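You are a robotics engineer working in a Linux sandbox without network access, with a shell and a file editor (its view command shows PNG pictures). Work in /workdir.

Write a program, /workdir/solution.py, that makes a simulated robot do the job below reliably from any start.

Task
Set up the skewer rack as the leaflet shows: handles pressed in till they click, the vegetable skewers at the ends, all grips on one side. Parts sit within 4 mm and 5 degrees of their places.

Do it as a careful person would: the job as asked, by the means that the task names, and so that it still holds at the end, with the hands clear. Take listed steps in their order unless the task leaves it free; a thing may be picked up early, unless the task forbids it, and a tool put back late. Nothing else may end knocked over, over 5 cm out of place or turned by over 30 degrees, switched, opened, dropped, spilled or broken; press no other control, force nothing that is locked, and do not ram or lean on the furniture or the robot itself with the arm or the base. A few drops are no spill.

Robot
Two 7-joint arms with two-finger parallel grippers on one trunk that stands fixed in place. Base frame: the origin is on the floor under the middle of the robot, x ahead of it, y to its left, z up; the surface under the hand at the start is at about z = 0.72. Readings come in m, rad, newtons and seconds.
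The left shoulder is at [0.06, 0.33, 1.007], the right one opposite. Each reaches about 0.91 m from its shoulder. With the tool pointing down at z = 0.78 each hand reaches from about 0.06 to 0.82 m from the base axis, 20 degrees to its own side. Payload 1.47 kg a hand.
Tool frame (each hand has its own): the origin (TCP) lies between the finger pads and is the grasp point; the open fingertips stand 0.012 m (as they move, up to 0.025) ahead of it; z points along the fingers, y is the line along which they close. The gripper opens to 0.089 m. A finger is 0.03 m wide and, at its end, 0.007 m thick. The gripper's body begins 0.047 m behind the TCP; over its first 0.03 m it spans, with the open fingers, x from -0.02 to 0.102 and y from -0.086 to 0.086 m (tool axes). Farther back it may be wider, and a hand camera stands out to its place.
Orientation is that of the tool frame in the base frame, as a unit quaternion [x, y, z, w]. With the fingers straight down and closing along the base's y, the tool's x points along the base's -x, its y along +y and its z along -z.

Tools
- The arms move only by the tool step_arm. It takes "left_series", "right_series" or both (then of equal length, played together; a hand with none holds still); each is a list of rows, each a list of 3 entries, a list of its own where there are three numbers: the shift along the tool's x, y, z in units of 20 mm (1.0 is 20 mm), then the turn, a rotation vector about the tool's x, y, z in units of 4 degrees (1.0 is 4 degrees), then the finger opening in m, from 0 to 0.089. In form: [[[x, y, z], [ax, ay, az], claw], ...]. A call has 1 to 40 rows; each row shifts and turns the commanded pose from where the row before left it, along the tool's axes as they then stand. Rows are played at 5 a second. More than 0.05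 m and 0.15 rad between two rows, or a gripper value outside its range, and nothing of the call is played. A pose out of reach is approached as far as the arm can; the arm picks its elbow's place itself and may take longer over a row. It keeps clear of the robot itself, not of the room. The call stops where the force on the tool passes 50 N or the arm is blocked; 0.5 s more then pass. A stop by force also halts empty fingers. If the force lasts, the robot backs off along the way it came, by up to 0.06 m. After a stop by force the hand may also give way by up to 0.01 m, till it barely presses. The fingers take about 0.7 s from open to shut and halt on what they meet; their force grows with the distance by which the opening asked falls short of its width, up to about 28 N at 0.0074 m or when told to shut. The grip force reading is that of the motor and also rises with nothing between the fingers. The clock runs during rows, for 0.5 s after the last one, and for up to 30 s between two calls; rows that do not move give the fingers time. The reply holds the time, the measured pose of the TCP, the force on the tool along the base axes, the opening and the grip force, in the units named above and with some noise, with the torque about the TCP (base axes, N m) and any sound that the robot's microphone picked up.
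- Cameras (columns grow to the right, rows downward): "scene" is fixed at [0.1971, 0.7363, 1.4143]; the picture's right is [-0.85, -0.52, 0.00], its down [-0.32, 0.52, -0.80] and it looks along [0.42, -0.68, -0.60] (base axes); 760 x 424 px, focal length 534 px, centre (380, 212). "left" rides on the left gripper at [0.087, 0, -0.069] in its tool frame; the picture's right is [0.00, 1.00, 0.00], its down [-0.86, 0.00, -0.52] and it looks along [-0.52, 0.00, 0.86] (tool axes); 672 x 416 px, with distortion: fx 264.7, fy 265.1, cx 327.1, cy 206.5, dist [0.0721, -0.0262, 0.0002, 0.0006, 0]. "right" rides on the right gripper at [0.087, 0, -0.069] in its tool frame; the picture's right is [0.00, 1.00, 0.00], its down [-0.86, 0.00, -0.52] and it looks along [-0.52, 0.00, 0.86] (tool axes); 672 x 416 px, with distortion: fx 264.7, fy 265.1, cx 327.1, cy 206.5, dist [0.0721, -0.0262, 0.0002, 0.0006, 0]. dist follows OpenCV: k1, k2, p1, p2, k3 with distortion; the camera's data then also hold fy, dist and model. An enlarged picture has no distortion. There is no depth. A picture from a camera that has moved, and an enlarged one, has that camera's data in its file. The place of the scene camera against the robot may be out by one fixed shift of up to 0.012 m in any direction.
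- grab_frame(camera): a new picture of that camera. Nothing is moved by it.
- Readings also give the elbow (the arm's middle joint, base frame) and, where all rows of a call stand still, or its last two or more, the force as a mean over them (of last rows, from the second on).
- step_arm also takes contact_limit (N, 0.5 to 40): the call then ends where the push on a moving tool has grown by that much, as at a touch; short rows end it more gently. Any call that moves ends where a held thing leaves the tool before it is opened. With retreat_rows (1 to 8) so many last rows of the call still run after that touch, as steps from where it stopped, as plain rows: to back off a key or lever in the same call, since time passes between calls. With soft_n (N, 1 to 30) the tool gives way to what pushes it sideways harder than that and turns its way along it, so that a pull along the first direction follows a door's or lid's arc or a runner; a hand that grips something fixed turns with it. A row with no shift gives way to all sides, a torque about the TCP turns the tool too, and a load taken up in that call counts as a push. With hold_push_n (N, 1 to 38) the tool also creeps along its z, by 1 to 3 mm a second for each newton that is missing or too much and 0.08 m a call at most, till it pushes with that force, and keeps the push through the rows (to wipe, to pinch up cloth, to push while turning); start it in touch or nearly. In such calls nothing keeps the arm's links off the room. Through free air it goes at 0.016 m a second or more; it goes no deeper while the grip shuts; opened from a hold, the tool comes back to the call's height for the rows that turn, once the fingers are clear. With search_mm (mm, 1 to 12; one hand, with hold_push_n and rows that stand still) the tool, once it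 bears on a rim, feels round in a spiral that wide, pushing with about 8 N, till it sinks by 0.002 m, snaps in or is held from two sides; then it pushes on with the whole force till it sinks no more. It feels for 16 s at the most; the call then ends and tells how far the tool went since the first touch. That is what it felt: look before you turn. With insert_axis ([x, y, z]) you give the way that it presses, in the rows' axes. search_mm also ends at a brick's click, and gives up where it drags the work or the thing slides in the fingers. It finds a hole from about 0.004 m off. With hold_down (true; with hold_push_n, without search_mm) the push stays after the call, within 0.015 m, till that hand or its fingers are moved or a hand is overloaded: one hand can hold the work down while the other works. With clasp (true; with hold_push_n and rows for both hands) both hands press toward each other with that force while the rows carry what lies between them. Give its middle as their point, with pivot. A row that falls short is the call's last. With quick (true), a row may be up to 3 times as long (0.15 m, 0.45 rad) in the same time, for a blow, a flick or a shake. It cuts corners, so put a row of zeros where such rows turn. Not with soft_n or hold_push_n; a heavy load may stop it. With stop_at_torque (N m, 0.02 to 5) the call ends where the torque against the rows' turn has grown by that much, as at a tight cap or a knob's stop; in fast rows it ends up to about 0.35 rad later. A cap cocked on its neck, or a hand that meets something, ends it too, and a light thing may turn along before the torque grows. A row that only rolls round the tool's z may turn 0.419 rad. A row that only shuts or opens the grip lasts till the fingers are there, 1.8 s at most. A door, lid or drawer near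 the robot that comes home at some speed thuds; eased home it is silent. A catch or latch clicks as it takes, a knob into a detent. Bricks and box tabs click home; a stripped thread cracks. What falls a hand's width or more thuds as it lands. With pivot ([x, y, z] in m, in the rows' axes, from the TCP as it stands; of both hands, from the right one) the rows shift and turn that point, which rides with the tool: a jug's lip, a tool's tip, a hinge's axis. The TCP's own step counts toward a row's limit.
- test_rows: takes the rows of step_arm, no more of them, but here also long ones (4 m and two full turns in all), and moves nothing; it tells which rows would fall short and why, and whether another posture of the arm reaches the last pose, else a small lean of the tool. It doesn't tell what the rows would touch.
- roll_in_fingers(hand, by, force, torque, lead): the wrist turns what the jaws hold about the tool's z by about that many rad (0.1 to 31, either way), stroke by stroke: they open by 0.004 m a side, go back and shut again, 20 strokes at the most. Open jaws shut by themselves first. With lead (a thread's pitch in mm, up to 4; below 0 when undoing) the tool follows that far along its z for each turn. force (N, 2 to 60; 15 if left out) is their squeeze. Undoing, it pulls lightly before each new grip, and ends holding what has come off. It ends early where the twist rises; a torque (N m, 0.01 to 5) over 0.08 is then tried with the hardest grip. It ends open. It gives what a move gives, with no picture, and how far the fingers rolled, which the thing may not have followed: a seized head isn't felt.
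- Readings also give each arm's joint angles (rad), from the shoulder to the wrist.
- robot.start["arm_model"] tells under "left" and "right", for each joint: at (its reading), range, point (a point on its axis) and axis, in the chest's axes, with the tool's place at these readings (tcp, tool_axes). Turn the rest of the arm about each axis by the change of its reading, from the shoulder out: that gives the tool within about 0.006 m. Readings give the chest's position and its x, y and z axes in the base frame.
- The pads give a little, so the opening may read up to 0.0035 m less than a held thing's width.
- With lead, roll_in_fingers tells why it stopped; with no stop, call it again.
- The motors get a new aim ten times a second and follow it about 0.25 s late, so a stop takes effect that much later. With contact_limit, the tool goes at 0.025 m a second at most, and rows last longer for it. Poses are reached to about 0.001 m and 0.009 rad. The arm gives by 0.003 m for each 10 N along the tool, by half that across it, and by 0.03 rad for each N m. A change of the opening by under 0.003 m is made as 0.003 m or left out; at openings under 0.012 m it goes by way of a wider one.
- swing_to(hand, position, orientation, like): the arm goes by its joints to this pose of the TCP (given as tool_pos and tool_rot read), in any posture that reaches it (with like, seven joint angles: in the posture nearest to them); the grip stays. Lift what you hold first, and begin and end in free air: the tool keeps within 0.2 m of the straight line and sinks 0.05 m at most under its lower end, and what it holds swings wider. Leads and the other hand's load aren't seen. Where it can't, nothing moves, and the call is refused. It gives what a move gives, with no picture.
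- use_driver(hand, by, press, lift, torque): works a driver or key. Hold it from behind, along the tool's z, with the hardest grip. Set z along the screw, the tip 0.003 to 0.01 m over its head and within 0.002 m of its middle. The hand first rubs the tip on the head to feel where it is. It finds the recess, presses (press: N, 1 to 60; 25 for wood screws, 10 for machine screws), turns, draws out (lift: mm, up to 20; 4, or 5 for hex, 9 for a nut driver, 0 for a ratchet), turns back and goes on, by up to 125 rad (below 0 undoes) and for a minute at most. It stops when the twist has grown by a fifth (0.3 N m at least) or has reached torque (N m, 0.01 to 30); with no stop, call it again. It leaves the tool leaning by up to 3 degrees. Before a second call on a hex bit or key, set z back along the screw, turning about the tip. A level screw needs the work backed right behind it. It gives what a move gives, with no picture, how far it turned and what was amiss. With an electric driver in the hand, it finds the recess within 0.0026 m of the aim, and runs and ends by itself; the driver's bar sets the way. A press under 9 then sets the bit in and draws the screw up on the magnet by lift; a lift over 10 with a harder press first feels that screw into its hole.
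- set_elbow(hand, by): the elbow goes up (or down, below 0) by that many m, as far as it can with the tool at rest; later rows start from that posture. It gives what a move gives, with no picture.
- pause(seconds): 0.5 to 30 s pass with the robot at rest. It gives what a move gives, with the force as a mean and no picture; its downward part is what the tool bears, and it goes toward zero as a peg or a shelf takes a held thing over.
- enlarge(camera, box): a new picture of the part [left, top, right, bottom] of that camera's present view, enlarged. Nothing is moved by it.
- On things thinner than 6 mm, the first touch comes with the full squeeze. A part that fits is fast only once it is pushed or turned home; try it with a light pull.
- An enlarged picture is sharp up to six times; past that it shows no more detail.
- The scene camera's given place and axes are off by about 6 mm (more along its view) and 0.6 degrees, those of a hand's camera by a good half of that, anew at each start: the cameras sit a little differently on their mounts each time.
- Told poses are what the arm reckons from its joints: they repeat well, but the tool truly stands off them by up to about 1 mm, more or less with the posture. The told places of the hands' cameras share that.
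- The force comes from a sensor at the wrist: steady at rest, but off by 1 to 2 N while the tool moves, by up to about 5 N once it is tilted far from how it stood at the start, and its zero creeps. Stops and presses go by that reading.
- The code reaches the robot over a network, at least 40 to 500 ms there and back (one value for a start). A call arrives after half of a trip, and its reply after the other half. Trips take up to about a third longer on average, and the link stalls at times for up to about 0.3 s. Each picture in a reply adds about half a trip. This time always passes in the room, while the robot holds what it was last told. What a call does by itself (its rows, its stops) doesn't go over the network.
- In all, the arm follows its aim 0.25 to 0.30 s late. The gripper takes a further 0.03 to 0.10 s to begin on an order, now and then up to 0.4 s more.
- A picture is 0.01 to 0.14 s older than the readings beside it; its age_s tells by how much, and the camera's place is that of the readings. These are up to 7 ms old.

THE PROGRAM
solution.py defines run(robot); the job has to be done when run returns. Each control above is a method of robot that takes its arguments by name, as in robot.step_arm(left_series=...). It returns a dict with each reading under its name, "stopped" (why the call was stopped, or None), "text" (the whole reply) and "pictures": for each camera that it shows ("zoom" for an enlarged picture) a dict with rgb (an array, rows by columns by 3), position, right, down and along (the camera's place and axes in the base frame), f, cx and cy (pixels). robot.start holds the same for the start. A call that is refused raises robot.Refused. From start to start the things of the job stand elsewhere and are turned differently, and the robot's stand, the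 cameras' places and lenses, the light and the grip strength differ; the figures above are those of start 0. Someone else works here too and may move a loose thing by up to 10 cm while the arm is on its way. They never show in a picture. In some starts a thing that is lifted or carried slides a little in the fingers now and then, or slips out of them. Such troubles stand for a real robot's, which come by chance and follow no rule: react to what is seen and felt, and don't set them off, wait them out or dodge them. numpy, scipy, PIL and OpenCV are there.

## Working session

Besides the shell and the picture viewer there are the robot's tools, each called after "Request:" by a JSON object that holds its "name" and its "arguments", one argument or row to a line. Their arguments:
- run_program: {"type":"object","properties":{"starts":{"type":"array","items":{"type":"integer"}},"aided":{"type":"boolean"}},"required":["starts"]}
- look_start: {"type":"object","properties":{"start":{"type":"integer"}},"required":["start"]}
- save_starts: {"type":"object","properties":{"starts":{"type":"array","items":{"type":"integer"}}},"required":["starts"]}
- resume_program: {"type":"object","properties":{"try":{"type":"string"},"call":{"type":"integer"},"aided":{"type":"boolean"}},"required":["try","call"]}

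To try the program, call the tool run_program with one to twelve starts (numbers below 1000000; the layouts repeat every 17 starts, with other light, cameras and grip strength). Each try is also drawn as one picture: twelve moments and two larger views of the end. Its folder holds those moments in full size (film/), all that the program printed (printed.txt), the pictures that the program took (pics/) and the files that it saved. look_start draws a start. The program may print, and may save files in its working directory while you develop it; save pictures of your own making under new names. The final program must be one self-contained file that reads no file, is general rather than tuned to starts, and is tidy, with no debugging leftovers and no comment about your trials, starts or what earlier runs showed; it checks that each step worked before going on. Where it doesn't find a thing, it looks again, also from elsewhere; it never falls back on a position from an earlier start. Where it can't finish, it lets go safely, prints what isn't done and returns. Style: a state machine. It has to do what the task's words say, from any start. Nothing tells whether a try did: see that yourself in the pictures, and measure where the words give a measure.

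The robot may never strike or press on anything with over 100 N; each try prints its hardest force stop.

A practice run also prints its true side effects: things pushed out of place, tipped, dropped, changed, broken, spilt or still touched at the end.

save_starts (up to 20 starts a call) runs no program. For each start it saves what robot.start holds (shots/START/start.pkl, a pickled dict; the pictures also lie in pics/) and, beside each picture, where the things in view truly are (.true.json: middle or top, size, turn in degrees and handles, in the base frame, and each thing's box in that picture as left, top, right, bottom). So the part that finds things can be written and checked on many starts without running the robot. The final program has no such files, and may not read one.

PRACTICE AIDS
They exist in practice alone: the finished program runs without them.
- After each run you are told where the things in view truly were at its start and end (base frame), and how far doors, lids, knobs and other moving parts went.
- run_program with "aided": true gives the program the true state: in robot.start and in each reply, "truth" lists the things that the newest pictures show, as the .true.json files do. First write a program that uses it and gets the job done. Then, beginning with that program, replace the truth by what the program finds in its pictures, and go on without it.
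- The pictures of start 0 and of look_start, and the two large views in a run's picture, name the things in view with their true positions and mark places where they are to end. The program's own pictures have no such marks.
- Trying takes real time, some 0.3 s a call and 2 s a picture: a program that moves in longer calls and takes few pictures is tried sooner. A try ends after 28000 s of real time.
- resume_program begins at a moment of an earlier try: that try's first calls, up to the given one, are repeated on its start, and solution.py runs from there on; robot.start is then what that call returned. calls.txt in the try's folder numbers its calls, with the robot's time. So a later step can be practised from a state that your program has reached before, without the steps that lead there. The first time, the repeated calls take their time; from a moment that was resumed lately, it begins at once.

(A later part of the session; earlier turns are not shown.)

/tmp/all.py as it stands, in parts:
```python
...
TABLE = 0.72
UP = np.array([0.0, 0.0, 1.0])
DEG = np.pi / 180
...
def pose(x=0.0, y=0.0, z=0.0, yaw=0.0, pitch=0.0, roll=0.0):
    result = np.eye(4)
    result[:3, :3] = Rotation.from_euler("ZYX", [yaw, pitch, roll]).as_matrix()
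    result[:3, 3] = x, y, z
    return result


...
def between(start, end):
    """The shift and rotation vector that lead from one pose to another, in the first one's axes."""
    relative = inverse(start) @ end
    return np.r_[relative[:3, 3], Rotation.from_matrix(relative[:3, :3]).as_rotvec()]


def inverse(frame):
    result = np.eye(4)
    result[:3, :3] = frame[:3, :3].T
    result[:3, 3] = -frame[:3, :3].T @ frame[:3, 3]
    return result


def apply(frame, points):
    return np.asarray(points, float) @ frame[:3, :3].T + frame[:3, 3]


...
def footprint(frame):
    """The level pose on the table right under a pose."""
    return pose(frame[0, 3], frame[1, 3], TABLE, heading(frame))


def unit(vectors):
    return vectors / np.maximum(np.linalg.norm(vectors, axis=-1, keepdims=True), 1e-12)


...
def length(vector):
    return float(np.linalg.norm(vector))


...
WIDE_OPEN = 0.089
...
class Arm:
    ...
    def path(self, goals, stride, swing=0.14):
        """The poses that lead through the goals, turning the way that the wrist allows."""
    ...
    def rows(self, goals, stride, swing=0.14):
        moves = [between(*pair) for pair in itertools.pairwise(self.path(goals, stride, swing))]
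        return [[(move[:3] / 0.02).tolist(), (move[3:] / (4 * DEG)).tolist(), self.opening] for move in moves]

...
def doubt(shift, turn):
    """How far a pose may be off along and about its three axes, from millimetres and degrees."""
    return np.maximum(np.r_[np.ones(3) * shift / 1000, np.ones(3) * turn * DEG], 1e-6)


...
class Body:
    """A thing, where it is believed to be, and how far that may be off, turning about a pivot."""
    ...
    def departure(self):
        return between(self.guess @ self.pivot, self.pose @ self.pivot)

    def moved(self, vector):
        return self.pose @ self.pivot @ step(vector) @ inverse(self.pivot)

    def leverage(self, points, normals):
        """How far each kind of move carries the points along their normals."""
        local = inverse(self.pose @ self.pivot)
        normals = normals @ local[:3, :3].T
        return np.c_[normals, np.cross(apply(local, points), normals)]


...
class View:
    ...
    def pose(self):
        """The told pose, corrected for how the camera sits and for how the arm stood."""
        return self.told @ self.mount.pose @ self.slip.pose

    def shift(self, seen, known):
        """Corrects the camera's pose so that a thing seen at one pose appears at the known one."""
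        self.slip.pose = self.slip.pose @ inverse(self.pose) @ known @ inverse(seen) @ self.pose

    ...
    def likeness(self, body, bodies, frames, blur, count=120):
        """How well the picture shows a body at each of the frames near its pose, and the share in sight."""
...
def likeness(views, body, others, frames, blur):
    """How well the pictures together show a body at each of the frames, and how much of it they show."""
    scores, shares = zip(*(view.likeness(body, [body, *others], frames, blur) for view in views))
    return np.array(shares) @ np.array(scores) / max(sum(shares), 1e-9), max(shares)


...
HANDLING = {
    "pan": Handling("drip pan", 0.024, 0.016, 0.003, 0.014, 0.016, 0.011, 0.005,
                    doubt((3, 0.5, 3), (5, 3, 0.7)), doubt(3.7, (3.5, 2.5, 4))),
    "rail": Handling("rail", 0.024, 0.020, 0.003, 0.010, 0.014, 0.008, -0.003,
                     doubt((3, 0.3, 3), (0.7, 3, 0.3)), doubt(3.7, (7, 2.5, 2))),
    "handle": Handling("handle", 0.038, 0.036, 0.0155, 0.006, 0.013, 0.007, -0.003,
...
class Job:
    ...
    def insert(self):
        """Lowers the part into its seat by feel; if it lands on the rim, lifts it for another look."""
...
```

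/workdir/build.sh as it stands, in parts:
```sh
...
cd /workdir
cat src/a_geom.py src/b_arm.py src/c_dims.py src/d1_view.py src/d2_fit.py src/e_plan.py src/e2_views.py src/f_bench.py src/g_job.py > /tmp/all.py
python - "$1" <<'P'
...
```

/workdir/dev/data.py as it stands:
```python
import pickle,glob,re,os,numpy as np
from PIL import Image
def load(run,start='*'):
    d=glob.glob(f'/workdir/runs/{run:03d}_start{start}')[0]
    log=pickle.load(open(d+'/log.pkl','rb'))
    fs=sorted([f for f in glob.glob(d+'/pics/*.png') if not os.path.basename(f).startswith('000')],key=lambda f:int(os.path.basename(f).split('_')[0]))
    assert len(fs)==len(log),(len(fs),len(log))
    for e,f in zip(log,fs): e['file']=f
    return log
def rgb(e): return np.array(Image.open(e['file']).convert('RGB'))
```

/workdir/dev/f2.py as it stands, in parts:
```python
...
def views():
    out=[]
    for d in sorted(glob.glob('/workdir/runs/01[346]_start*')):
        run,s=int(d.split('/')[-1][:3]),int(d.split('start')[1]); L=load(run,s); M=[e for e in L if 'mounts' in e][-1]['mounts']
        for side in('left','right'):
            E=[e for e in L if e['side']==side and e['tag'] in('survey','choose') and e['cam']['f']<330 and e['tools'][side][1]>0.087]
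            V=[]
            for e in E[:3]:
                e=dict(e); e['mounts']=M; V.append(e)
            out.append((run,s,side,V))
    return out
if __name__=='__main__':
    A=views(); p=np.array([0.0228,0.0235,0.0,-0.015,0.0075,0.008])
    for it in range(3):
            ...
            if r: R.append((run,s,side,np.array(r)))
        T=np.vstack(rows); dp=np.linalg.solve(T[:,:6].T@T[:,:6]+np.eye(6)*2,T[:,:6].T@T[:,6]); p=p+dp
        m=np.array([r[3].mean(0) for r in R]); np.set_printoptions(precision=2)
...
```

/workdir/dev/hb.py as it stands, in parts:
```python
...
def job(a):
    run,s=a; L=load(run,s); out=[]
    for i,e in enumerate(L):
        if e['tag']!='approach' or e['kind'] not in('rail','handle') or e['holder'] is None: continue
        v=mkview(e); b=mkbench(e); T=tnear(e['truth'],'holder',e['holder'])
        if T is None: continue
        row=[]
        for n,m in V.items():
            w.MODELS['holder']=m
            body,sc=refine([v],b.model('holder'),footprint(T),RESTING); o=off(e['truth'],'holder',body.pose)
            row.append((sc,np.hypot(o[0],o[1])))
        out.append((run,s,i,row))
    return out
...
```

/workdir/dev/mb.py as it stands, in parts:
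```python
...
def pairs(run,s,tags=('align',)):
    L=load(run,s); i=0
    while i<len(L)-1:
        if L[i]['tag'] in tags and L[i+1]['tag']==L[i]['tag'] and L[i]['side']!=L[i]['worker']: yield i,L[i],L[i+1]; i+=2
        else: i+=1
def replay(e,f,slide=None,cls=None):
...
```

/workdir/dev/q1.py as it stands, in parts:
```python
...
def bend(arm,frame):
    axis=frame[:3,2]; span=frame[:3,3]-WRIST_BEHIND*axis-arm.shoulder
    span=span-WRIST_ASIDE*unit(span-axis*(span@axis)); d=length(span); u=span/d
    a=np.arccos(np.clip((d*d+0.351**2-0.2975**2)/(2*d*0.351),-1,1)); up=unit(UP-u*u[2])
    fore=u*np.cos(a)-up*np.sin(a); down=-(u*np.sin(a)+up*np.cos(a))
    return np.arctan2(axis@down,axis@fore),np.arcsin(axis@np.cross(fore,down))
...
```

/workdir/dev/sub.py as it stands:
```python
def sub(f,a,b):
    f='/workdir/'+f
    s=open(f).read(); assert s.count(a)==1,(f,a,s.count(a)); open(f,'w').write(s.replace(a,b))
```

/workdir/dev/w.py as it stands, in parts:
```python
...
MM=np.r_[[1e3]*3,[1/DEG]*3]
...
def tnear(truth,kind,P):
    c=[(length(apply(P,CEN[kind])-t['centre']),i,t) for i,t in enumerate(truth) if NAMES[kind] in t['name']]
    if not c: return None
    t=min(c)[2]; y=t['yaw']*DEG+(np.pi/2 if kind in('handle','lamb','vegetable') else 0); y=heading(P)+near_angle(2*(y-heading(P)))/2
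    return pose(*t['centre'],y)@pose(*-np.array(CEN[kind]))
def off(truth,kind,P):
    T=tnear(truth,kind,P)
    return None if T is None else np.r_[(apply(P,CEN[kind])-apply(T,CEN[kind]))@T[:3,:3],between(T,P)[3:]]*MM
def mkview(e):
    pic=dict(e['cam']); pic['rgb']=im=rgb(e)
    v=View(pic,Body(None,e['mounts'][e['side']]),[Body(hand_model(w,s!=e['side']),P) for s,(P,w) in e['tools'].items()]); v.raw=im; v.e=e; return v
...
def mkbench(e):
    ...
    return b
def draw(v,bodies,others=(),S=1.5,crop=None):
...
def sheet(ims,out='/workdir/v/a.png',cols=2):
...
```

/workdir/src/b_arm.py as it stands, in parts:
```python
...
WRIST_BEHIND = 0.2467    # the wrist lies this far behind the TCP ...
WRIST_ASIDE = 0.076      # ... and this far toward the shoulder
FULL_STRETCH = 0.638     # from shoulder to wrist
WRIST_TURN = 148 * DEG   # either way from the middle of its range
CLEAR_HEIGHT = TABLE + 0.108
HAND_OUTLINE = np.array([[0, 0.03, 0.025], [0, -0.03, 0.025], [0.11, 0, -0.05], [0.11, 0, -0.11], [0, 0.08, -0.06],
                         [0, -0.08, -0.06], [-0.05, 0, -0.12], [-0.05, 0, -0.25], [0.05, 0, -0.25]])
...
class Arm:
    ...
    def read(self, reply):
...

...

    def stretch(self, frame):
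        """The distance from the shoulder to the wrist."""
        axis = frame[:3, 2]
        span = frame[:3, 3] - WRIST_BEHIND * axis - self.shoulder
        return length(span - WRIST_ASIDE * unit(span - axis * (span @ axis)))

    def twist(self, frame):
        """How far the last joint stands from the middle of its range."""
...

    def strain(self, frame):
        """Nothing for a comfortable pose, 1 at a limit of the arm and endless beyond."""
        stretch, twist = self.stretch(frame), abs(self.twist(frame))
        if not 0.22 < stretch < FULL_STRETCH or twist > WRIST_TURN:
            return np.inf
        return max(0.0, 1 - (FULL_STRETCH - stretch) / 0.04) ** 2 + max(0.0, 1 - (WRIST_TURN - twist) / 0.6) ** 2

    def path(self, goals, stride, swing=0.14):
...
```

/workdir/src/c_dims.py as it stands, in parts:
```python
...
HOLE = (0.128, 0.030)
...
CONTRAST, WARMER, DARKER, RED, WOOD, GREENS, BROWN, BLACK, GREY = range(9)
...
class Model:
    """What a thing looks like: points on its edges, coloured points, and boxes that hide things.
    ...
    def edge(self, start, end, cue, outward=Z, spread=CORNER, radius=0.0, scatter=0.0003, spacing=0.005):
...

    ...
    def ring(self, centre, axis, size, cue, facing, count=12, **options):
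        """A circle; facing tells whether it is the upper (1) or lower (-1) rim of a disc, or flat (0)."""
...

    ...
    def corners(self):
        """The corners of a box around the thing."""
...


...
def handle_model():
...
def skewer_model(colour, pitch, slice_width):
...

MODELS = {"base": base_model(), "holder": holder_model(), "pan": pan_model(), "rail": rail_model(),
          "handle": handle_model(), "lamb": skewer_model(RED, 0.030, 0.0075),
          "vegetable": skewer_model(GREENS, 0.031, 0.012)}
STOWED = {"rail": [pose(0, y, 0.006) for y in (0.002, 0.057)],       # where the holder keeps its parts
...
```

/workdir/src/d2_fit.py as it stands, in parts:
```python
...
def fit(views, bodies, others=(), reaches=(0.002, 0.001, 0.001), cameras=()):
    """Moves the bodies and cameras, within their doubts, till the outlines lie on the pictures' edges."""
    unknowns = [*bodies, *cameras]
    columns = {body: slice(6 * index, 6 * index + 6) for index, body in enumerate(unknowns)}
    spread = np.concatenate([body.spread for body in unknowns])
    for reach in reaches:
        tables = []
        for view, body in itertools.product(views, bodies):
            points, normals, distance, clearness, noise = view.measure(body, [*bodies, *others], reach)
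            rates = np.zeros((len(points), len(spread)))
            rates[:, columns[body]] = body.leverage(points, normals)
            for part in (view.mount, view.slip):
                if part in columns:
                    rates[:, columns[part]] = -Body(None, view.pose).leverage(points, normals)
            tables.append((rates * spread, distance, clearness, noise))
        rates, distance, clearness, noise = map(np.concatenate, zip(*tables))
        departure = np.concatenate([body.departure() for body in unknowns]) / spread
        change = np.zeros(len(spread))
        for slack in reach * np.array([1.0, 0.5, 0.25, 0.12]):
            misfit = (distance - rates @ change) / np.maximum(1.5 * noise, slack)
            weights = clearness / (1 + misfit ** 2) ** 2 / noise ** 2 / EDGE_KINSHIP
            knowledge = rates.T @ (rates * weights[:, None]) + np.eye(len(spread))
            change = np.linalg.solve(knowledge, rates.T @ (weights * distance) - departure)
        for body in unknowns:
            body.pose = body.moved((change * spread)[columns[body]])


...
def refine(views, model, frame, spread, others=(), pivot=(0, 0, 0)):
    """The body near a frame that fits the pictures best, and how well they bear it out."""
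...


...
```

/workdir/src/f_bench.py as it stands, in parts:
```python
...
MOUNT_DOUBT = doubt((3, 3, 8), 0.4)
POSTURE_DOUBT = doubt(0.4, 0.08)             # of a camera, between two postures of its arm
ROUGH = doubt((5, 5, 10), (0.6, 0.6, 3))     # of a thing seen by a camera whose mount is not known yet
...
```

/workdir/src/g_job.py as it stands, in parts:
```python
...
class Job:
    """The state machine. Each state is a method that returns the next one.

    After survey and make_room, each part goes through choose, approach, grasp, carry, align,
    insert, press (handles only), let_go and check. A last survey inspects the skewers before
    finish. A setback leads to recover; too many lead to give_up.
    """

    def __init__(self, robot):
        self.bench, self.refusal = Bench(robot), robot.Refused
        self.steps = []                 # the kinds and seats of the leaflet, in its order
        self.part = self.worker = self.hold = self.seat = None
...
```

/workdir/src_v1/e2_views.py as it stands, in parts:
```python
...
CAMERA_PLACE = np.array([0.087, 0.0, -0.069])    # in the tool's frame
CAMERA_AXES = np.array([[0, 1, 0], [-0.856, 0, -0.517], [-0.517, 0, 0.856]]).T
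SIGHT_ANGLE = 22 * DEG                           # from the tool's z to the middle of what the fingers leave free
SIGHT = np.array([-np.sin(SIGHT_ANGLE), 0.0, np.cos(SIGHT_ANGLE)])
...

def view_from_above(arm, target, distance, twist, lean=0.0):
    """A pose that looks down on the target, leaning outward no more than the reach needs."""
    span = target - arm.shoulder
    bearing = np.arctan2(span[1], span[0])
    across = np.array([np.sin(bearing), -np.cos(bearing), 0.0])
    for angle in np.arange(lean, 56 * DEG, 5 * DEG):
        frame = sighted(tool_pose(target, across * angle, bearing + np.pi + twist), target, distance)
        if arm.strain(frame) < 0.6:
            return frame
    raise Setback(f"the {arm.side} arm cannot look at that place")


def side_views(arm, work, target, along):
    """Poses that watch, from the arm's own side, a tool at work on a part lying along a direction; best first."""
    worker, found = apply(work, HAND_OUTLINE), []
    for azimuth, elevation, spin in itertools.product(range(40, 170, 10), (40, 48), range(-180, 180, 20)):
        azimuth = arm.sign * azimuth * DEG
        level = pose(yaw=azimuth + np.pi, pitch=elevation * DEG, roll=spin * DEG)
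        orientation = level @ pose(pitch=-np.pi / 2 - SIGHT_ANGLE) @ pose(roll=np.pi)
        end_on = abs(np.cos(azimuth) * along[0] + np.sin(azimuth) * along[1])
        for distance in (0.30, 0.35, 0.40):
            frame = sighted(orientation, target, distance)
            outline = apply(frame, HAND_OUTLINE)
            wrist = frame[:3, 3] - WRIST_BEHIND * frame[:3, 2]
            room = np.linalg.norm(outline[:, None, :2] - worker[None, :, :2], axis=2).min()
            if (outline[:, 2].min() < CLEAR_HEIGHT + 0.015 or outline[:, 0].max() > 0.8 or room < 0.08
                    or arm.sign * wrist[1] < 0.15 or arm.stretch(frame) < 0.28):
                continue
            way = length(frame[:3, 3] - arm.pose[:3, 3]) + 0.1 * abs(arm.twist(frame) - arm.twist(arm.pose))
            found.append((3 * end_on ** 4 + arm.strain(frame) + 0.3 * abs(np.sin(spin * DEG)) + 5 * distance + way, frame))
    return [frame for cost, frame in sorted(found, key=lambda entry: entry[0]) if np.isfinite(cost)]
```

```bash
cd /workdir && python - <<'E'
import sys; sys.path.insert(0,'dev')
from sub import sub
sub('dev/f2.py',"np.eye(6)*2,","np.diag([2,2,1e9,2,2,2]),")
sub('dev/f2.py',"p=np.array([0.0228,0.0235,0.0,-0.015,0.0075,0.008])","p=np.array([0.0228,0.0225,0.0,-0.014,0.0078,0.0078])")
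sub('dev/f2.py',"[:12]","[:2]")
E
OMP_NUM_THREADS=1 python dev/f2.py; python - <<'E'
import sys; sys.path.insert(0,'/workdir/dev')
from w import *
L=load(16,52); print({t['name']:t['size'] for e in L for t in e['truth']})
print([ (s,(np.r_[between(np.eye(4),m)]*MM).round(1).tolist()) for r in(52,53,54,55) for s,m in load(16,r)[-1]['mounts'].items()])
E
```

```text
p [ 22.78  22.45  -0.   -13.99   7.86   7.87] mean [ 0.02 -0.12 -0.05 -0.    0.    0.01  0.77] sd [0.7  0.79 0.66 0.05 0.   0.05 0.06] within [0.3  0.3  0.28 0.02 0.   0.02 0.06]
p [ 22.77  22.45  -0.   -13.99   7.86   7.87] mean [-0.03 -0.12  0.01 -0.    0.    0.01  0.77] sd [0.7  0.79 0.67 0.05 0.   0.05 0.06] within [0.3  0.3  0.28 0.02 0.   0.02 0.06]
p [ 22.77  22.45  -0.   -13.99   7.86   7.87] mean [-0.03 -0.12  0.01 -0.    0.    0.01  0.77] sd [0.7  0.79 0.67 0.05 0.   0.05 0.06] within [0.3  0.3  0.28 0.02 0.   0.02 0.06]
(16, 61, 'left') [[1.4, 0.3, -1.7, 0.8], [1.5, 0.6, -1.8, 0.7], [1.9, 0.2, -1.5, 0.7]]
(14, 50, 'right') [[2.0, -0.2, -1.0, 0.6], [1.6, 0.7, -1.7, 0.8], [1.6, 0.9, -1.6, 0.8]]
{'skewer rack base': [0.28, 0.164, 0.022], 'drip pan': [0.204, 0.116, 0.026], 'notched rail': [0.216, 0.003, 0.06], 'vegetable skewer': [0.024, 0.222, 0.024], 'lamb skewer': [0.024, 0.222, 0.024], 'rack handle': [0.016, 0.072, 0.076], 'skewer platter': [0.262, 0.25, 0.01], 'skewer rack leaflet': [0.42, 0.235, 0.236], 'rail holder': [0.232, 0.14, 0.02], 'press spindle': [0.026, 0.026, 0.094], 'press lid': [0.055, 0.055, 0.034], 'spindle holder': [0.06, 0.06, 0.036], 'pasta press leaflet': [0.42, 0.235, 0.236]}
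[('left', [1.7, -0.2, -2.8, 0.2, 0.3, 0.4]), ('right', [1.3, -3.9, 0.7, -0.1, 0.0, -0.4]), ('left', [-1.0, -0.6, 2.6, 0.1, -0.1, 0.1]), ('right', [1.2, 1.2, 4.7, -0.1, 0.3, -0.1]), ('left', [2.0, -1.0, -3.7, -0.2, 0.1, -0.2]), ('right', [0.8, -2.2, 2.8, 0.1, -0.0, 0.2]), ('left', [-1.3, -1.3, 0.1, 0.1, 0.1, 0.1]), ('right', [4.9, -0.6, 0.9, -0.1, 0.2, -0.2])]
```

```bash
cd /workdir && python - <<'E'
import sys; sys.path.insert(0,'dev')
from sub import sub
sub('src/c_dims.py','''MODELS = {''','''def fingertips_model():
    """The tips of the wide open fingers, as their own hand's camera sees them."""
    model, inner, outer = Model(), WIDE_OPEN / 2, WIDE_OPEN / 2 + 0.0079
    for side in (-1, 1):
        for start, end, outward in (((0.015, inner + 0.002, 0.0105), (0.015, outer - 0.001, 0.0105), X + Z),
                                    ((0.015, outer, 0.0085), (0.015, outer, -0.0055), X + Y),
                                    ((0.011, inner, 0.0102), (-0.011, inner, 0.0102), Z - Y),
                                    ((-0.014, inner, 0.007), (-0.014, inner, -0.017), -X - Y)):
            start, end, outward = np.array([start, end, outward]) * (1, side, 1)
            model.edge(start, end, CONTRAST, outward, spacing=length(end - start) / 7)
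    return model


MODELS = {''')
sub('src/c_dims.py','''"vegetable": skewer_model(GREENS, 0.031, 0.012)}''','''"vegetable": skewer_model(GREENS, 0.031, 0.012), "fingertips": fingertips_model()}''')
sub('src/d2_fit.py','-Body(None, view.pose).leverage(points, normals)','-Body(None, view.pose, pivot=part.pivot[:3, 3]).leverage(points, normals)')
E
cat > dev/f3.py <<'E'
import sys; sys.path.insert(0,'/workdir/dev')
from w import *
import w, mb
from multiprocessing import Pool
def fingermount(L,side,sd):
    E=[e for e in L if e['side']==side and e['tag'] in('survey','choose') and e['cam']['f']<330 and e['tools'][side][1]>0.087][:3]; V=[]
    for e in E:
        e=dict(e); e['mounts']={side:np.eye(4)}; v=mkview(e); v.hands=[]; v.told=inverse(e['tools'][side][0])@v.told; V.append(v)
    if not V: return Body(None,np.eye(4),MOUNT_DOUBT),0
    tips,s=refine(V,MODELS['fingertips'],pose(),doubt(3,0)); lens=V[0].told
    return Body(None,inverse(lens)@inverse(tips.pose)@lens,doubt(sd,0.4),apply(inverse(lens),(0,0,0.003))),s
def calibrate(L,mounts):
    E=[e for e in L if e['tag']=='survey' and e['base'] is not None][:6]; found=E[0]['base']; V=[]
    base=Body(MODELS['base'],found,doubt((20,20,0.3),(0.05,0.05,10)))
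    for e in E:
        v=mkview(e); v.mount=mounts[e['side']]; seen=refine([v],MODELS['base'],found,1.5*ROUGH)[0].pose; v.slip.spread=POSTURE_DOUBT; v.shift(seen,found); V.append(v)
    fit(V,[base],[],(0.003,0.003,0.002,0.001,0.001),[*mounts.values(),*(v.slip for v in V)])
    return footprint(base.pose),max(length(v.slip.departure()/POSTURE_DOUBT) for v in V),off(E[0]['truth'],'base',base.pose)
def job(a):
    run,s=a; L=load(run,s); out={}
    first=[e for e in L if e['tag']=='approach'][0]; moved=any(e['tag']=='make_room' for e in L)
    for name in('old',0.3):
        if name=='old': M={sd:Body(None,np.eye(4),MOUNT_DOUBT) for sd in('left','right')}; sc=[]
        else:
            r={sd:fingermount(L,sd,name) for sd in('left','right')}; M={k:v[0] for k,v in r.items()}; sc=[v[1] for v in r.values()]
        B,slip,err=calibrate(L,M); rows=[]
        if not moved:
            for i,e,f in mb.pairs(run,s):
                if e['kind'] in('pan','rail') or (e['kind']=='handle' and not any(p[0]=='handle' and p[3] is not None for p in e['parts'])):
                    e,f=dict(e),dict(f)
                    for x in(e,f): x['mounts']={k:m.pose for k,m in M.items()}; x['base']=B
                    j,part,sup,side,top=mb.replay(e,f); tr=e['truth']+f['truth']
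                    o=off(tr,e['kind'],part.pose); 
                    # error relative to the base
                    Tb=tnear(tr,'base',B); rel=off(tr,e['kind'],pose(*(Tb-B)[:3,3])@part.pose)
                    rows.append([sup,*o[:3],*rel[:3],*(top.slip.departure()*MM)[:3],*(side.slip.departure()*MM)[:3],['pan','rail','handle'].index(e['kind'])])
                    if len(rows)>5: break
        out[name]=(sc,slip,err,rows)
    return a,out
if __name__=='__main__':
    J=[(int(d.split('/')[-1][:3]),int(d.split('start')[1])) for d in sorted(glob.glob('/workdir/runs/01[346]_start*'))]
    R=Pool(2).map(job,J,1); np.set_printoptions(precision=2); pickle.dump(R,open('/tmp/f3.pkl','wb'))
    for n in('old',0.3):
        print(n,'finger scores',np.sort(sum((r[n][0] for _,r in R),[]))[:8],'slip',np.sort([r[n][1] for _,r in R])[-4:],'base rms',np.sqrt(np.mean([r[n][2]**2 for _,r in R],0)))
        T=np.array(sum((r[n][3] for _,r in R),[]))
        for k in range(3): t=T[T[:,-1]==k]; print('  ',len(t),'sup',t[:,0].mean().round(3),'rms',np.sqrt((t[:,1:-1]**2).mean(0)))
E
time OMP_NUM_THREADS=1 python dev/f3.py
```

```text
multiprocessing.pool.RemoteTraceback: 
"""
Traceback (most recent call last):
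  File "/workdir/dev/f3.py", line 26, in job
    B,slip,err=calibrate(L,M); rows=[]
               ~~~~~~~~~^^^^^
  File "/workdir/dev/f3.py", line 13, in calibrate
    E=[e for e in L if e['tag']=='survey' and e['base'] is not None][:6]; found=E[0]['base']; V=[]
                                                                                ~^^^
IndexError: list index out of range
"""

The above exception was the direct cause of the following exception:

Traceback (most recent call last):
  File "/workdir/dev/f3.py", line 42, in <module>
    R=Pool(2).map(job,J,1); np.set_printoptions(precision=2); pickle.dump(R,open('/tmp/f3.pkl','wb'))
IndexError: list index out of range

real	0m41.900s
user	1m18.880s
sys	0m2.872s
```

```bash
cd /workdir && sed -i "s/01\[346\]_start/01[46]_start/" dev/f3.py && time OMP_NUM_THREADS=1 python dev/f3.py 2>&1 | tail -12
```

```text
old finger scores [] slip [1.71 1.75 1.81 1.95] base rms [0.86 0.6  0.05 0.01 0.02 0.26]
   28 sup 0.695 rms [0.97 1.   0.6  0.61 1.   0.6  0.46 0.16 0.23 0.37 0.56 0.89]
   28 sup 0.706 rms [1.03 0.55 0.98 0.81 0.55 0.98 0.46 0.16 0.22 0.21 0.59 0.59]
   14 sup 0.518 rms [0.77 0.73 0.64 0.78 0.67 0.64 0.25 0.17 0.05 0.35 0.44 0.31]
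0.3 finger scores [0.   0.55 0.55 0.57 0.58 0.59 0.6  0.61] slip [1.78 1.8  1.85 2.13] base rms [0.79 0.59 0.25 0.01 0.02 0.27]
   28 sup 0.696 rms [1.05 1.03 0.55 0.6  1.   0.55 0.3  0.2  0.21 0.37 0.64 0.94]
   28 sup 0.707 rms [0.81 0.56 0.93 0.66 0.5  0.93 0.2  0.16 0.14 0.24 0.53 0.83]
   14 sup 0.518 rms [0.88 0.72 0.63 0.58 0.54 0.63 0.24 0.23 0.06 0.42 0.4  0.36]
real	0m41.176s
user	1m17.208s
sys	0m2.621s
```

```bash
cd /workdir && cat > /tmp/h.py <<'E'
import sys; sys.path.insert(0,'/workdir/dev')
from f3 import *
L=load(16,54); r={sd:fingermount(L,sd,0.3) for sd in('left','right')}; M={k:v[0] for k,v in r.items()}
B,slip,err=calibrate(L,M); print(err,slip); ims=[]
for i,e,f in mb.pairs(16,54):
    if i in(35,52,86):
        for x in(e,f): x['mounts']={k:m.pose for k,m in M.items()}; x['base']=B
        job,part,s,side,top=mb.replay(e,f); print(i,s,part.departure()*MM,side.slip.departure()*MM,top.slip.departure()*MM,off(e['truth'],'handle',part.pose))
        for v in(side,top) if i!=52 else ():
            v.raw=(255*(v.raw/255.)**0.6).astype(np.uint8); ims.append(draw(v,[part,Body(MODELS['base'],e['base'])],S=3,crop=part.corners()))
sheet(ims,cols=4)
E
python /tmp/h.py
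```

```text
[ 0.1  1.1  0.3 -0.   0.  -0.3] 0.9391948235579534
35 0.3871717588674079 [ 1.7  0.   2.2 -1.4 -0.2 -0.1] [-0.2  0.4  0.1 -0.1  0.  -0. ] [ 0.2 -0.5 -0.1  0.1  0.  -0. ] [ 1.9 -0.9  1.7 -1.5  0.   0.2]
52 0.33954423174599385 [ 0.  -0.1  1.3 -2.1 -1.4 -0.3] [-0.2  0.2  0.2 -0.   0.  -0. ] [-0.3 -0.4 -0.   0.  -0.   0. ] [ 0.6 -0.4 -0.5 -2.5 -1.7  1.1]
86 0.3503404867874038 [ 0.3  0.   2.  -2.3 -1.5 -0.4] [-0.1  0.4 -0.  -0.1 -0.  -0. ] [-0.  -0.4 -0.1  0.  -0.  -0. ] [ 0.9  0.1  0.4 -2.4 -1.5  0.1]
```

View /workdir/v/a.png

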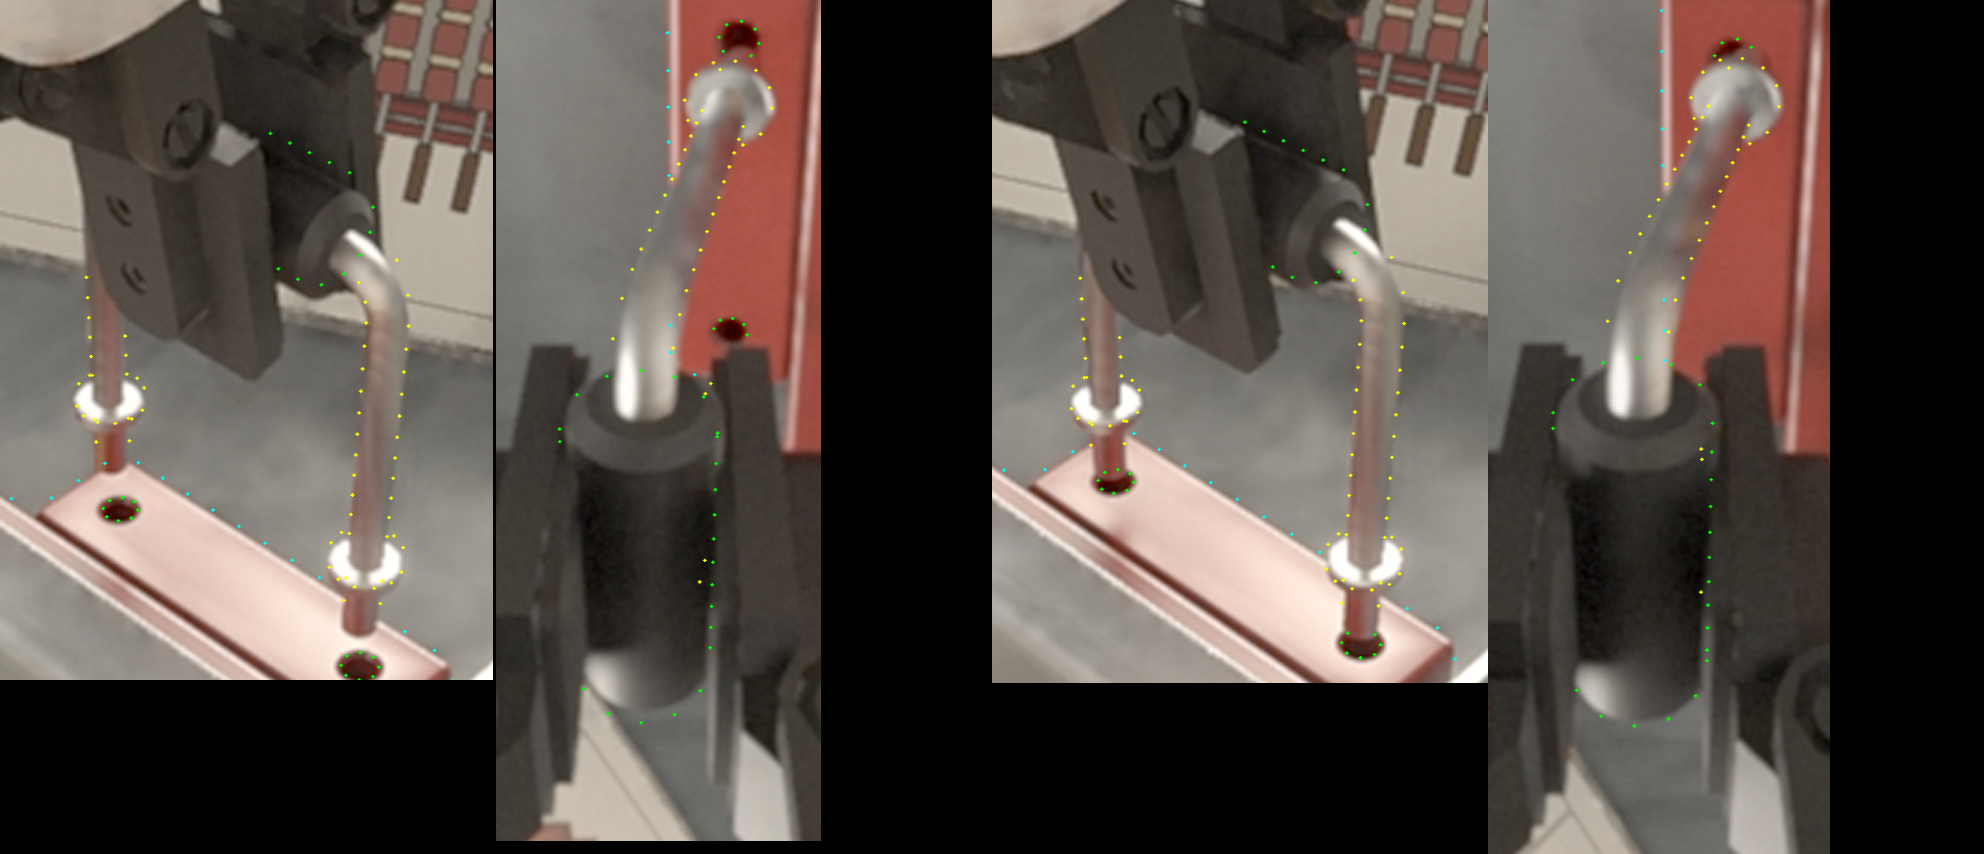

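```bash
cd /workdir && cat > dev/m5.py <<'E'
import sys; sys.path.insert(0,'/workdir/dev')
from f3 import *
home0=w.home_in
def home1(views, body, others=()):
    random = np.random.default_rng(0)
    lever = np.linalg.norm(np.cross(body.model.corners[:, None] - body.pivot[:3, 3], np.eye(3)), axis=2).max(axis=0)
    moves = np.vstack([np.zeros(6), random.standard_t(4, size=(2000, 6)) * body.spread])
    for blur in (0.003, 0.002, 0.001, 0.0007):
        scores = likeness(views, body, others, body.moved(moves), blur)[0] - 0.016 * np.log1p((moves / body.spread) ** 2 / 4).sum(axis=1)
        best = moves[np.argsort(-scores)[:30]]
        jitter = np.minimum(body.spread, blur / np.r_[1.5, 1.5, 1.5, lever])
        moves = np.vstack([best, np.repeat(best, 20, axis=0) + random.normal(size=(600, 6)) * jitter])
    body.pose = body.moved(best[0])
H0=w.MODELS['handle']; H1=handle_model()
for side in(-1,1): H1.ring(side*HOLE[1]*X,Z,0.0027,CONTRAST,-1,count=10)
def job(a):
    run,s=a; out=[]; seen=collections.Counter()
    for i,e,f in mb.pairs(run,s):
        seen[e['kind'],tuple(e['seat'][:2,3])]+=1
        if seen[e['kind'],tuple(e['seat'][:2,3])]>1: continue
        row=[]
        for hi,hm in((home0,H0),(home1,H1)):
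            w.home_in=hi; w.MODELS['handle']=hm
            j,part,sup,side,top=mb.replay(e,f); tr=e['truth']+f['truth']; o=off(tr,e['kind'],part.pose)
            row.append(np.r_[sup,np.zeros(6) if o is None else o,part.departure()*MM])
        out.append((run,s,i,e['kind'],np.array(row)))
    return out
if __name__=='__main__':
    J=[(int(d.split('/')[-1][:3]),int(d.split('start')[1])) for d in sorted(glob.glob('/workdir/runs/01[46]_start*'))]
    R=sum(Pool(2).map(job,J,1),[]); np.set_printoptions(precision=2)
    for k in HANDLING:
        T=np.array([r[4] for r in R if r[3]==k])
        for v in range(2): print(k,v,len(T),'sup',T[:,v,0].mean().round(3),T[:,v,0].min().round(2),'rms',np.sqrt((T[:,v,1:4]**2).mean(0)),'max',abs(T[:,v,1:4]).max(0))
    for r in sorted(R,key=lambda r:-abs(r[4][0,0]-r[4][1,0]))[:8]: print(r[:4],r[4][:,0],r[4][0,7:].round(1),r[4][1,7:].round(1))
E
time OMP_NUM_THREADS=1 python dev/m5.py 2>&1 | tail -22
```

```text
pan 0 22 sup 0.704 0.59 rms [1.02 0.87 0.82] max [1.9  1.77 1.84]
pan 1 22 sup 0.704 0.59 rms [0.98 0.89 0.8 ] max [1.89 1.78 1.49]
rail 0 43 sup 0.711 0.62 rms [0.9  0.52 1.  ] max [2.16 1.36 3.04]
rail 1 43 sup 0.712 0.62 rms [0.9  0.52 0.96] max [2.15 1.36 3.04]
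handle 0 42 sup 0.535 0.4 rms [0.69 0.65 0.69] max [1.93 1.85 2.73]
handle 1 42 sup 0.54 0.39 rms [0.69 0.67 0.77] max [1.91 1.76 2.52]
lamb 0 84 sup 0.578 0.45 rms [0.87 0.67 0.96] max [2.1  1.44 2.24]
lamb 1 84 sup 0.578 0.44 rms [0.87 0.66 1.03] max [2.1  1.48 2.91]
vegetable 0 42 sup 0.596 0.46 rms [0.95 0.66 0.93] max [2.08 1.71 2.28]
vegetable 1 42 sup 0.595 0.46 rms [0.94 0.66 0.99] max [2.08 1.72 2.27]
(14, 35, 44, 'handle') [0.56 0.48] [ 0.2  0.  -0.   8.6  0.8  0.1] [ 0.4 -0.  -0.5  8.8  1.3  0.2]
(14, 56, 39, 'handle') [0.49 0.54] [-1.  -0.  -0.2 -0.2 -0.1  0.2] [-1.  -0.1 -0.1  0.4  0.1  0.1]
(16, 65, 40, 'handle') [0.5  0.55] [ 0.  -0.   0.8  1.1  0.7 -0.2] [-0.1 -0.   0.5  0.5  0.3 -0.1]
(14, 47, 35, 'handle') [0.63 0.58] [ 0.4 -0.   0.5  0.1 -0.2  0.1] [ 0.4 -0.   0.6  0.2 -0.3  0. ]
(16, 58, 35, 'handle') [0.53 0.58] [ 1.2  0.   0.6 -0.1 -0.1  0.1] [ 1.3  0.   0.7  0.1 -0.   0.1]
(14, 48, 70, 'handle') [0.44 0.39] [ 1.1 -0.   1.1 -1.  -0.2  0.1] [ 1.5 -0.   1.4 -1.2  0.3  0.2]
(14, 56, 30, 'rail') [0.7  0.74] [ 1.6 -0.3 -6.2 -0.2  0.3  0.1] [ 1.6 -0.3 -6.2 -0.5  0.3  0.1]
(16, 54, 97, 'handle') [0.4  0.43] [-0.2  0.1  0.3 -1.3 -0.1  0.5] [-0.2  0.1  1.8 -1.7 -0.3  0.4]
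real	1m36.292s
user	3m2.517s
sys	0m2.086s
```

```bash
cd /workdir && cat dev/post.py | head -30; cat > /tmp/s.py <<'E'
import sys; sys.path.insert(0,'/workdir/dev')
from q1 import *
D=collections.defaultdict(list)
for d in sorted(glob.glob('/workdir/runs/01[46]_start*')):
    L=pickle.load(open(d+'/log.pkl','rb'))
    for e in L:
        if e['tag'] in('drop','judge'): continue
        s=e['side']; role='watch' if e['tag'] in('align','check','carry') and s!=e['worker'] else e['tag']
        D[role,e['kind'] if role in('approach','align','watch') else ''].append(bend(getattr(b,s),e['tools'][s][0])[0])
for k,v in sorted(D.items()): print(k,len(v),np.percentile(v,[0,5,25,50]))
E
python /tmp/s.py
```

```text
import sys,json,types,time
src=open('/workdir/solution.py').read().split('# ---- development wrapper')[0]
exec(compile(src,'s','exec'))
import pickle
for L in range(17):
    st=pickle.load(open(f'/workdir/shots/{L}/start.pkl','rb')); th=[]
    for c in('scene','left','right'): th+=json.load(open(f'/workdir/shots/{L}/pics/000_{c}.true.json'))['things']
    b=[t for t in th if 'rack base' in t['name']][0]; base=pose(*b['centre'][:2],TABLE,b['yaw']*DEG)
    r=types.SimpleNamespace(start=st); bench=Bench(r); out=[]; t0=time.time()
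    for kind,seats in leaflet_steps(base,*bench.arms):
        w=bench.right if kind in SKEWERS else bench.left; worst=999; e=0
        for seat in seats:
            place=base@seat
            for cost,hold in holds(kind)[:4 if kind=='pan' else 1]:
                tg=np.r_[apply(place,MODELS[kind].corners).mean(0)[:2],TABLE+0.045]
                P=side_views(w.other,place@hold,tg,place[:3,0]); worst=min(worst,len(P))
                if P: d=apply(P[0],CAMERA_PLACE)-tg; e=max(e,np.degrees(np.arccos(abs(unit(d[:2])@place[:2,0])))) ; dist=length(d)
        out.append(f'{worst}/{e:.0f}/{dist*100:.0f}')
    print(L,b['centre'][:2],b['yaw'],' '.join(out),'%.1f'%(time.time()-t0))
('align', 'handle') 68 [0.84 0.93 0.99 1.12]
('align', 'lamb') 85 [0.91 0.94 1.01 1.09]
('align', 'pan') 44 [0.4  0.47 0.61 0.98]
('align', 'rail') 48 [0.87 0.92 1.07 1.11]
('align', 'vegetable') 44 [0.88 0.89 0.99 1.11]
('approach', 'handle') 87 [0.46 0.66 0.9  0.94]
('approach', 'lamb') 172 [0.74 0.78 0.91 1.  ]
('approach', 'pan') 46 [0.72 0.77 1.   1.13]
('approach', 'rail') 88 [0.79 0.88 0.95 1.09]
('approach', 'vegetable') 88 [0.75 0.78 0.92 1.  ]
('check', '') 191 [0.62 1.12 1.21 1.29]
('choose', '') 103 [1.46 1.61 1.62 1.63]
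('make_room', '') 8 [0.96 0.97 0.97 0.98]
('survey', '') 501 [0.51 0.54 0.74 1.37]
('watch', 'handle') 113 [-0.98 -0.95 -0.94 -0.36]
('watch', 'lamb') 253 [-0.75 -0.41 -0.02  0.39]
('watch', 'pan') 88 [-0.11  0.02  0.21  0.93]
('watch', 'rail') 134 [-0.93 -0.57 -0.02  0.63]
('watch', 'vegetable') 128 [-1.19 -0.93 -0.35  0.79]
```

```bash
cd /workdir && python - <<'E'
import sys; sys.path.insert(0,'dev')
from sub import sub
sub('src/b_arm.py','''FULL_STRETCH = 0.638     # from shoulder to wrist
''','''UPPER_ARM, FOREARM = 0.2975, 0.351
FULL_STRETCH = 0.638     # from shoulder to wrist
LEAST_BEND = 0.3         # a straighter wrist may flip over and jam
''')
sub('src/b_arm.py','''    def stretch(self, frame):
        """The distance from the shoulder to the wrist."""
        axis = frame[:3, 2]
        span = frame[:3, 3] - WRIST_BEHIND * axis - self.shoulder
        return length(span - WRIST_ASIDE * unit(span - axis * (span @ axis)))
''','''    def span(self, frame):
        """The vector from the shoulder to the wrist."""
        axis = frame[:3, 2]
        span = frame[:3, 3] - WRIST_BEHIND * axis - self.shoulder
        return span - WRIST_ASIDE * unit(span - axis * (span @ axis))

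    def stretch(self, frame):
        return length(self.span(frame))

    def bend(self, frame):
        """How far the tool points down from the line of the forearm, with the elbow up."""
        stretch, ahead, axis = self.stretch(frame), unit(self.span(frame)), frame[:3, 2]
        slope = np.arccos(min(1.0, (stretch ** 2 + FOREARM ** 2 - UPPER_ARM ** 2) / (2 * stretch * FOREARM)))
        return np.arctan2(axis @ unit(ahead * ahead[2] - UP), axis @ ahead) - slope
''')
sub('src/b_arm.py','''        stretch, twist = self.stretch(frame), abs(self.twist(frame))
        if not 0.22 < stretch < FULL_STRETCH or twist > WRIST_TURN:
            return np.inf
        return max(0.0, 1 - (FULL_STRETCH - stretch) / 0.04) ** 2 + max(0.0, 1 - (WRIST_TURN - twist) / 0.6) ** 2
''','''        stretch = self.stretch(frame)
        if not 0.22 < stretch < FULL_STRETCH:
            return np.inf
        margins = np.array([(FULL_STRETCH - stretch) / 0.04, (WRIST_TURN - abs(self.twist(frame))) / 0.6,
                            (self.bend(frame) - LEAST_BEND) / 0.35])
        return np.sum(np.maximum(1 - margins, 0) ** 2) if margins.min() > 0 else np.inf
''')
s=open('src/e2_views.py').read()
a=s.index('SIGHT_ANGLE = '); b=s.index('def view_from_above')
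s=s[:a]+'''SIGHT_ANGLES = np.array([22, 36, 50]) * DEG      # from the tool's z, across what the fingers leave free


def sighted(orientation, target, distance, angle=SIGHT_ANGLES[0]):
    """The tool's pose, turned as given, from which its camera has the target in clear sight."""
    frame, sight = orientation.copy(), np.array([-np.sin(angle), 0.0, np.cos(angle)])
    frame[:3, 3] = target - orientation[:3, :3] @ (CAMERA_PLACE + distance * sight)
    return frame


'''+s[b:s.index('def side_views')]+'''def side_views(arm, work, target, along):
    """Poses that watch, from the arm's own side, a tool at work on a part lying along a direction; best first."""
    worker, found = apply(work, HAND_OUTLINE), []
    azimuths, spins = arm.sign * np.arange(40, 170, 10) * DEG, np.arange(-80, 100, 20) * DEG
    for azimuth, elevation, spin, angle in itertools.product(azimuths, (40 * DEG, 48 * DEG), spins, SIGHT_ANGLES):
        orientation = pose(yaw=azimuth + np.pi, pitch=elevation, roll=spin) @ pose(pitch=angle + np.pi / 2)
        end_on = abs(np.cos(azimuth) * along[0] + np.sin(azimuth) * along[1])
        for distance in (0.30, 0.35, 0.40):
            frame = sighted(orientation, target, distance, angle) 
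            outline = apply(frame, HAND_OUTLINE)
            wrist = frame[:3, 3] - WRIST_BEHIND * frame[:3, 2]
            room = np.linalg.norm(outline[:, None, :2] - worker[None, :, :2], axis=2).min()
            if (outline[:, 2].min() < CLEAR_HEIGHT + 0.015 or outline[:, 0].max() > 0.8 or room < 0.08
                    or arm.sign * wrist[1] < 0.15 or arm.stretch(frame) < 0.28):
                continue
            way = length(frame[:3, 3] - arm.pose[:3, 3]) + 0.1 * abs(arm.twist(frame) - arm.twist(arm.pose))
            found.append((3 * end_on ** 4 + arm.strain(frame) + 0.3 * abs(np.sin(spin)) + 0.5 * angle + 5 * distance + way, frame))
    return [frame for cost, frame in sorted(found, key=lambda entry: entry[0]) if np.isfinite(cost)]
'''
open('src/e2_views.py','w').write(s)
E
cat > dev/post.py <<'E'
import sys,time; sys.path.insert(0,'/workdir/dev')
from w import *
import w
o=pose(yaw=0.3,pitch=0.7)@pose(pitch=0.4+np.pi/2); np.set_printoptions(precision=2); print(o[:3,:3]@[-np.sin(.4),0,np.cos(.4)],pose(yaw=0.3,pitch=0.7)[:3,0],o[:3,2])
for d in sorted(glob.glob('/workdir/runs/01[46]_start*')):
    L=pickle.load(open(d+'/log.pkl','rb')); out=[]; seen=set(); t0=time.time(); n=0
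    for e in L:
        if e['tag']=='align' and e['side']!=e['worker'] and (key:=(e['kind'],tuple(e['seat'][:2,3]))) not in seen:
            seen.add(key); b=mkbench(e); arm=getattr(b,e['side']); place=e['base']@e['seat']; tg=np.r_[apply(place,MODELS[e['kind']].corners).mean(0)[:2],TABLE+0.045]
            P=side_views(arm,place@inverse(e['held']),tg,place[:3,0]); n+=1
            ang=lambda F:np.degrees(np.arccos(abs(unit((apply(F,CAMERA_PLACE)-tg)[:2])@place[:2,0])))
            out.append('%s%.0f>%.0f/%.0f/%.1f'%(e['kind'][0],ang(arm.pose),ang(P[0]),100*length(apply(P[0],CAMERA_PLACE)-tg),arm.bend(P[0])) if P else 'NONE')
    print(d[-2:],' '.join(out[:1]+out[1:5]+out[5:6]+out[-2:]),'NONE' in out,'%.1fs'%((time.time()-t0)/n))
E
python dev/post.py
```

```text
[ 0.73  0.23 -0.64] [ 0.73  0.23 -0.64] [ 0.43  0.13 -0.89]
35 p85>85/30/1.3 r75>85/35/1.2 r85>85/35/0.7 h65>55/35/0.6 h45>45/40/1.4 l65>75/30/1.6 v75>75/30/1.7 v75>75/30/1.3 False 0.2s
36 p59>59/40/1.5 r69>79/35/0.8 r79>59/35/0.9 h61>51/30/1.0 h81>61/30/0.7 l71>79/35/0.5 v71>79/35/0.5 v51>51/30/0.8 False 0.2s
45 p80>70/40/0.8 r80>70/35/1.3 r90>60/35/0.8 h60>60/40/0.6 h60>60/30/1.4 l70>70/30/0.5 v70>70/30/0.6 v50>80/35/0.6 False 0.2s
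47 p79>81/30/1.4 r69>89/35/1.5 r79>89/35/1.1 h71>89/40/0.6 h51>51/35/1.1 l71>71/30/1.7 v71>71/30/1.8 v81>71/30/1.4 False 0.2s
48 p79>81/40/0.9 r79>89/35/0.7 r89>89/40/1.5 h71>71/35/0.5 h39>39/35/1.6 l59>59/35/0.6 v59>59/35/0.6 v61>61/30/1.7 False 0.2s
49 p87>83/30/0.9 r87>83/35/0.9 r83>63/35/0.7 h63>63/40/0.5 h57>57/30/1.4 l67>77/35/0.6 v67>77/35/0.6 v43>43/30/1.8 False 0.2s
50 p88>88/30/0.9 r82>68/35/1.2 r88>68/35/1.1 h48>58/40/0.5 h62>62/30/1.4 l72>82/30/0.4 v71>82/30/0.5 v38>38/30/1.8 False 0.2s
51 p74>74/40/0.6 r74>74/35/0.5 r64>64/35/0.7 h76>76/35/1.5 h86>86/40/1.5 l84>76/30/1.2 v84>76/30/1.3 v86>76/30/1.2 False 0.1s
56 p87>87/30/0.9 r77>83/35/0.9 r87>63/35/1.3 h63>63/40/0.7 h57>57/35/1.6 l77>77/30/0.6 v77>77/35/0.5 v43>43/30/1.7 False 0.2s
63 p74>86/30/1.2 r75>66/35/1.6 r84>76/35/0.7 h66>76/40/0.6 h45>44/35/1.6 l64>64/35/0.6 v64>64/35/0.6 v56>56/30/1.8 False 0.2s
52 p85>85/30/1.3 r75>85/35/1.2 r85>85/35/0.7 h65>55/35/0.6 h45>45/40/1.4 l65>75/30/1.6 v65>75/30/1.5 v75>75/30/1.3 False 0.2s
53 p59>60/40/1.5 r70>80/35/0.8 r80>60/35/0.9 h61>50/30/1.0 h80>60/30/0.7 l70>79/35/0.5 v70>80/35/0.5 v51>50/30/0.8 False 0.2s
54 p77>77/30/0.9 r87>67/35/1.0 r77>67/35/0.9 h46>33/35/1.1 h74>63/30/1.0 l73>87/35/0.5 v83>53/30/0.6 v53>53/30/0.7 False 0.2s
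55 p75>65/40/1.8 r76>85/35/0.8 r85>65/35/1.2 h74>75/40/0.5 h35>36/35/1.0 l65>65/30/1.7 v64>65/30/1.6 v65>65/30/1.5 False 0.2s
57 p82>82/30/1.0 r88>82/35/0.9 r83>62/35/1.2 h53>52/40/0.6 h68>68/30/1.4 l68>88/30/0.5 v78>88/30/0.5 v58>88/30/0.7 False 0.2s
58 p86>84/30/1.1 r86>64/35/1.4 r84>64/35/1.3 h54>64/40/0.7 h56>56/35/1.5 l76>76/35/0.6 v76>76/30/0.6 v44>44/30/1.8 False 0.2s
59 p73>83/30/1.4 r72>87/35/1.3 r83>87/35/0.9 h67>87/40/0.5 h37>47/35/0.9 l67>67/30/1.5 v57>57/30/1.6 v67>67/30/1.7 False 0.2s
60 p71>71/30/0.4 r71>71/35/0.6 r49>49/35/1.8 h79>81/35/1.6 h81>71/35/0.8 l81>69/30/1.6 v81>79/30/1.4 v89>69/30/1.2 False 0.1s
61 p90>90/30/1.0 r90>80/35/1.0 r80>60/35/1.3 h70>70/40/0.6 h50>50/35/1.5 l60>70/35/0.6 v70>70/35/0.6 v50>50/30/1.6 False 0.2s
62 p80>70/40/0.8 r80>80/35/1.0 r90>60/35/0.8 h60>60/40/0.6 h60>60/30/1.4 l70>70/30/0.5 v70>80/35/0.6 v50>70/30/0.5 False 0.2s
64 p79>81/30/1.4 r69>89/35/1.5 p79>81/30/1.4 r69>89/35/1.5 False 0.2s
65 p80>81/40/0.9 r79>89/35/0.7 r89>89/40/1.5 h70>71/40/0.6 h39>39/35/1.6 l59>59/35/0.6 v60>59/35/0.6 v61>61/30/1.7 False 0.2s
```

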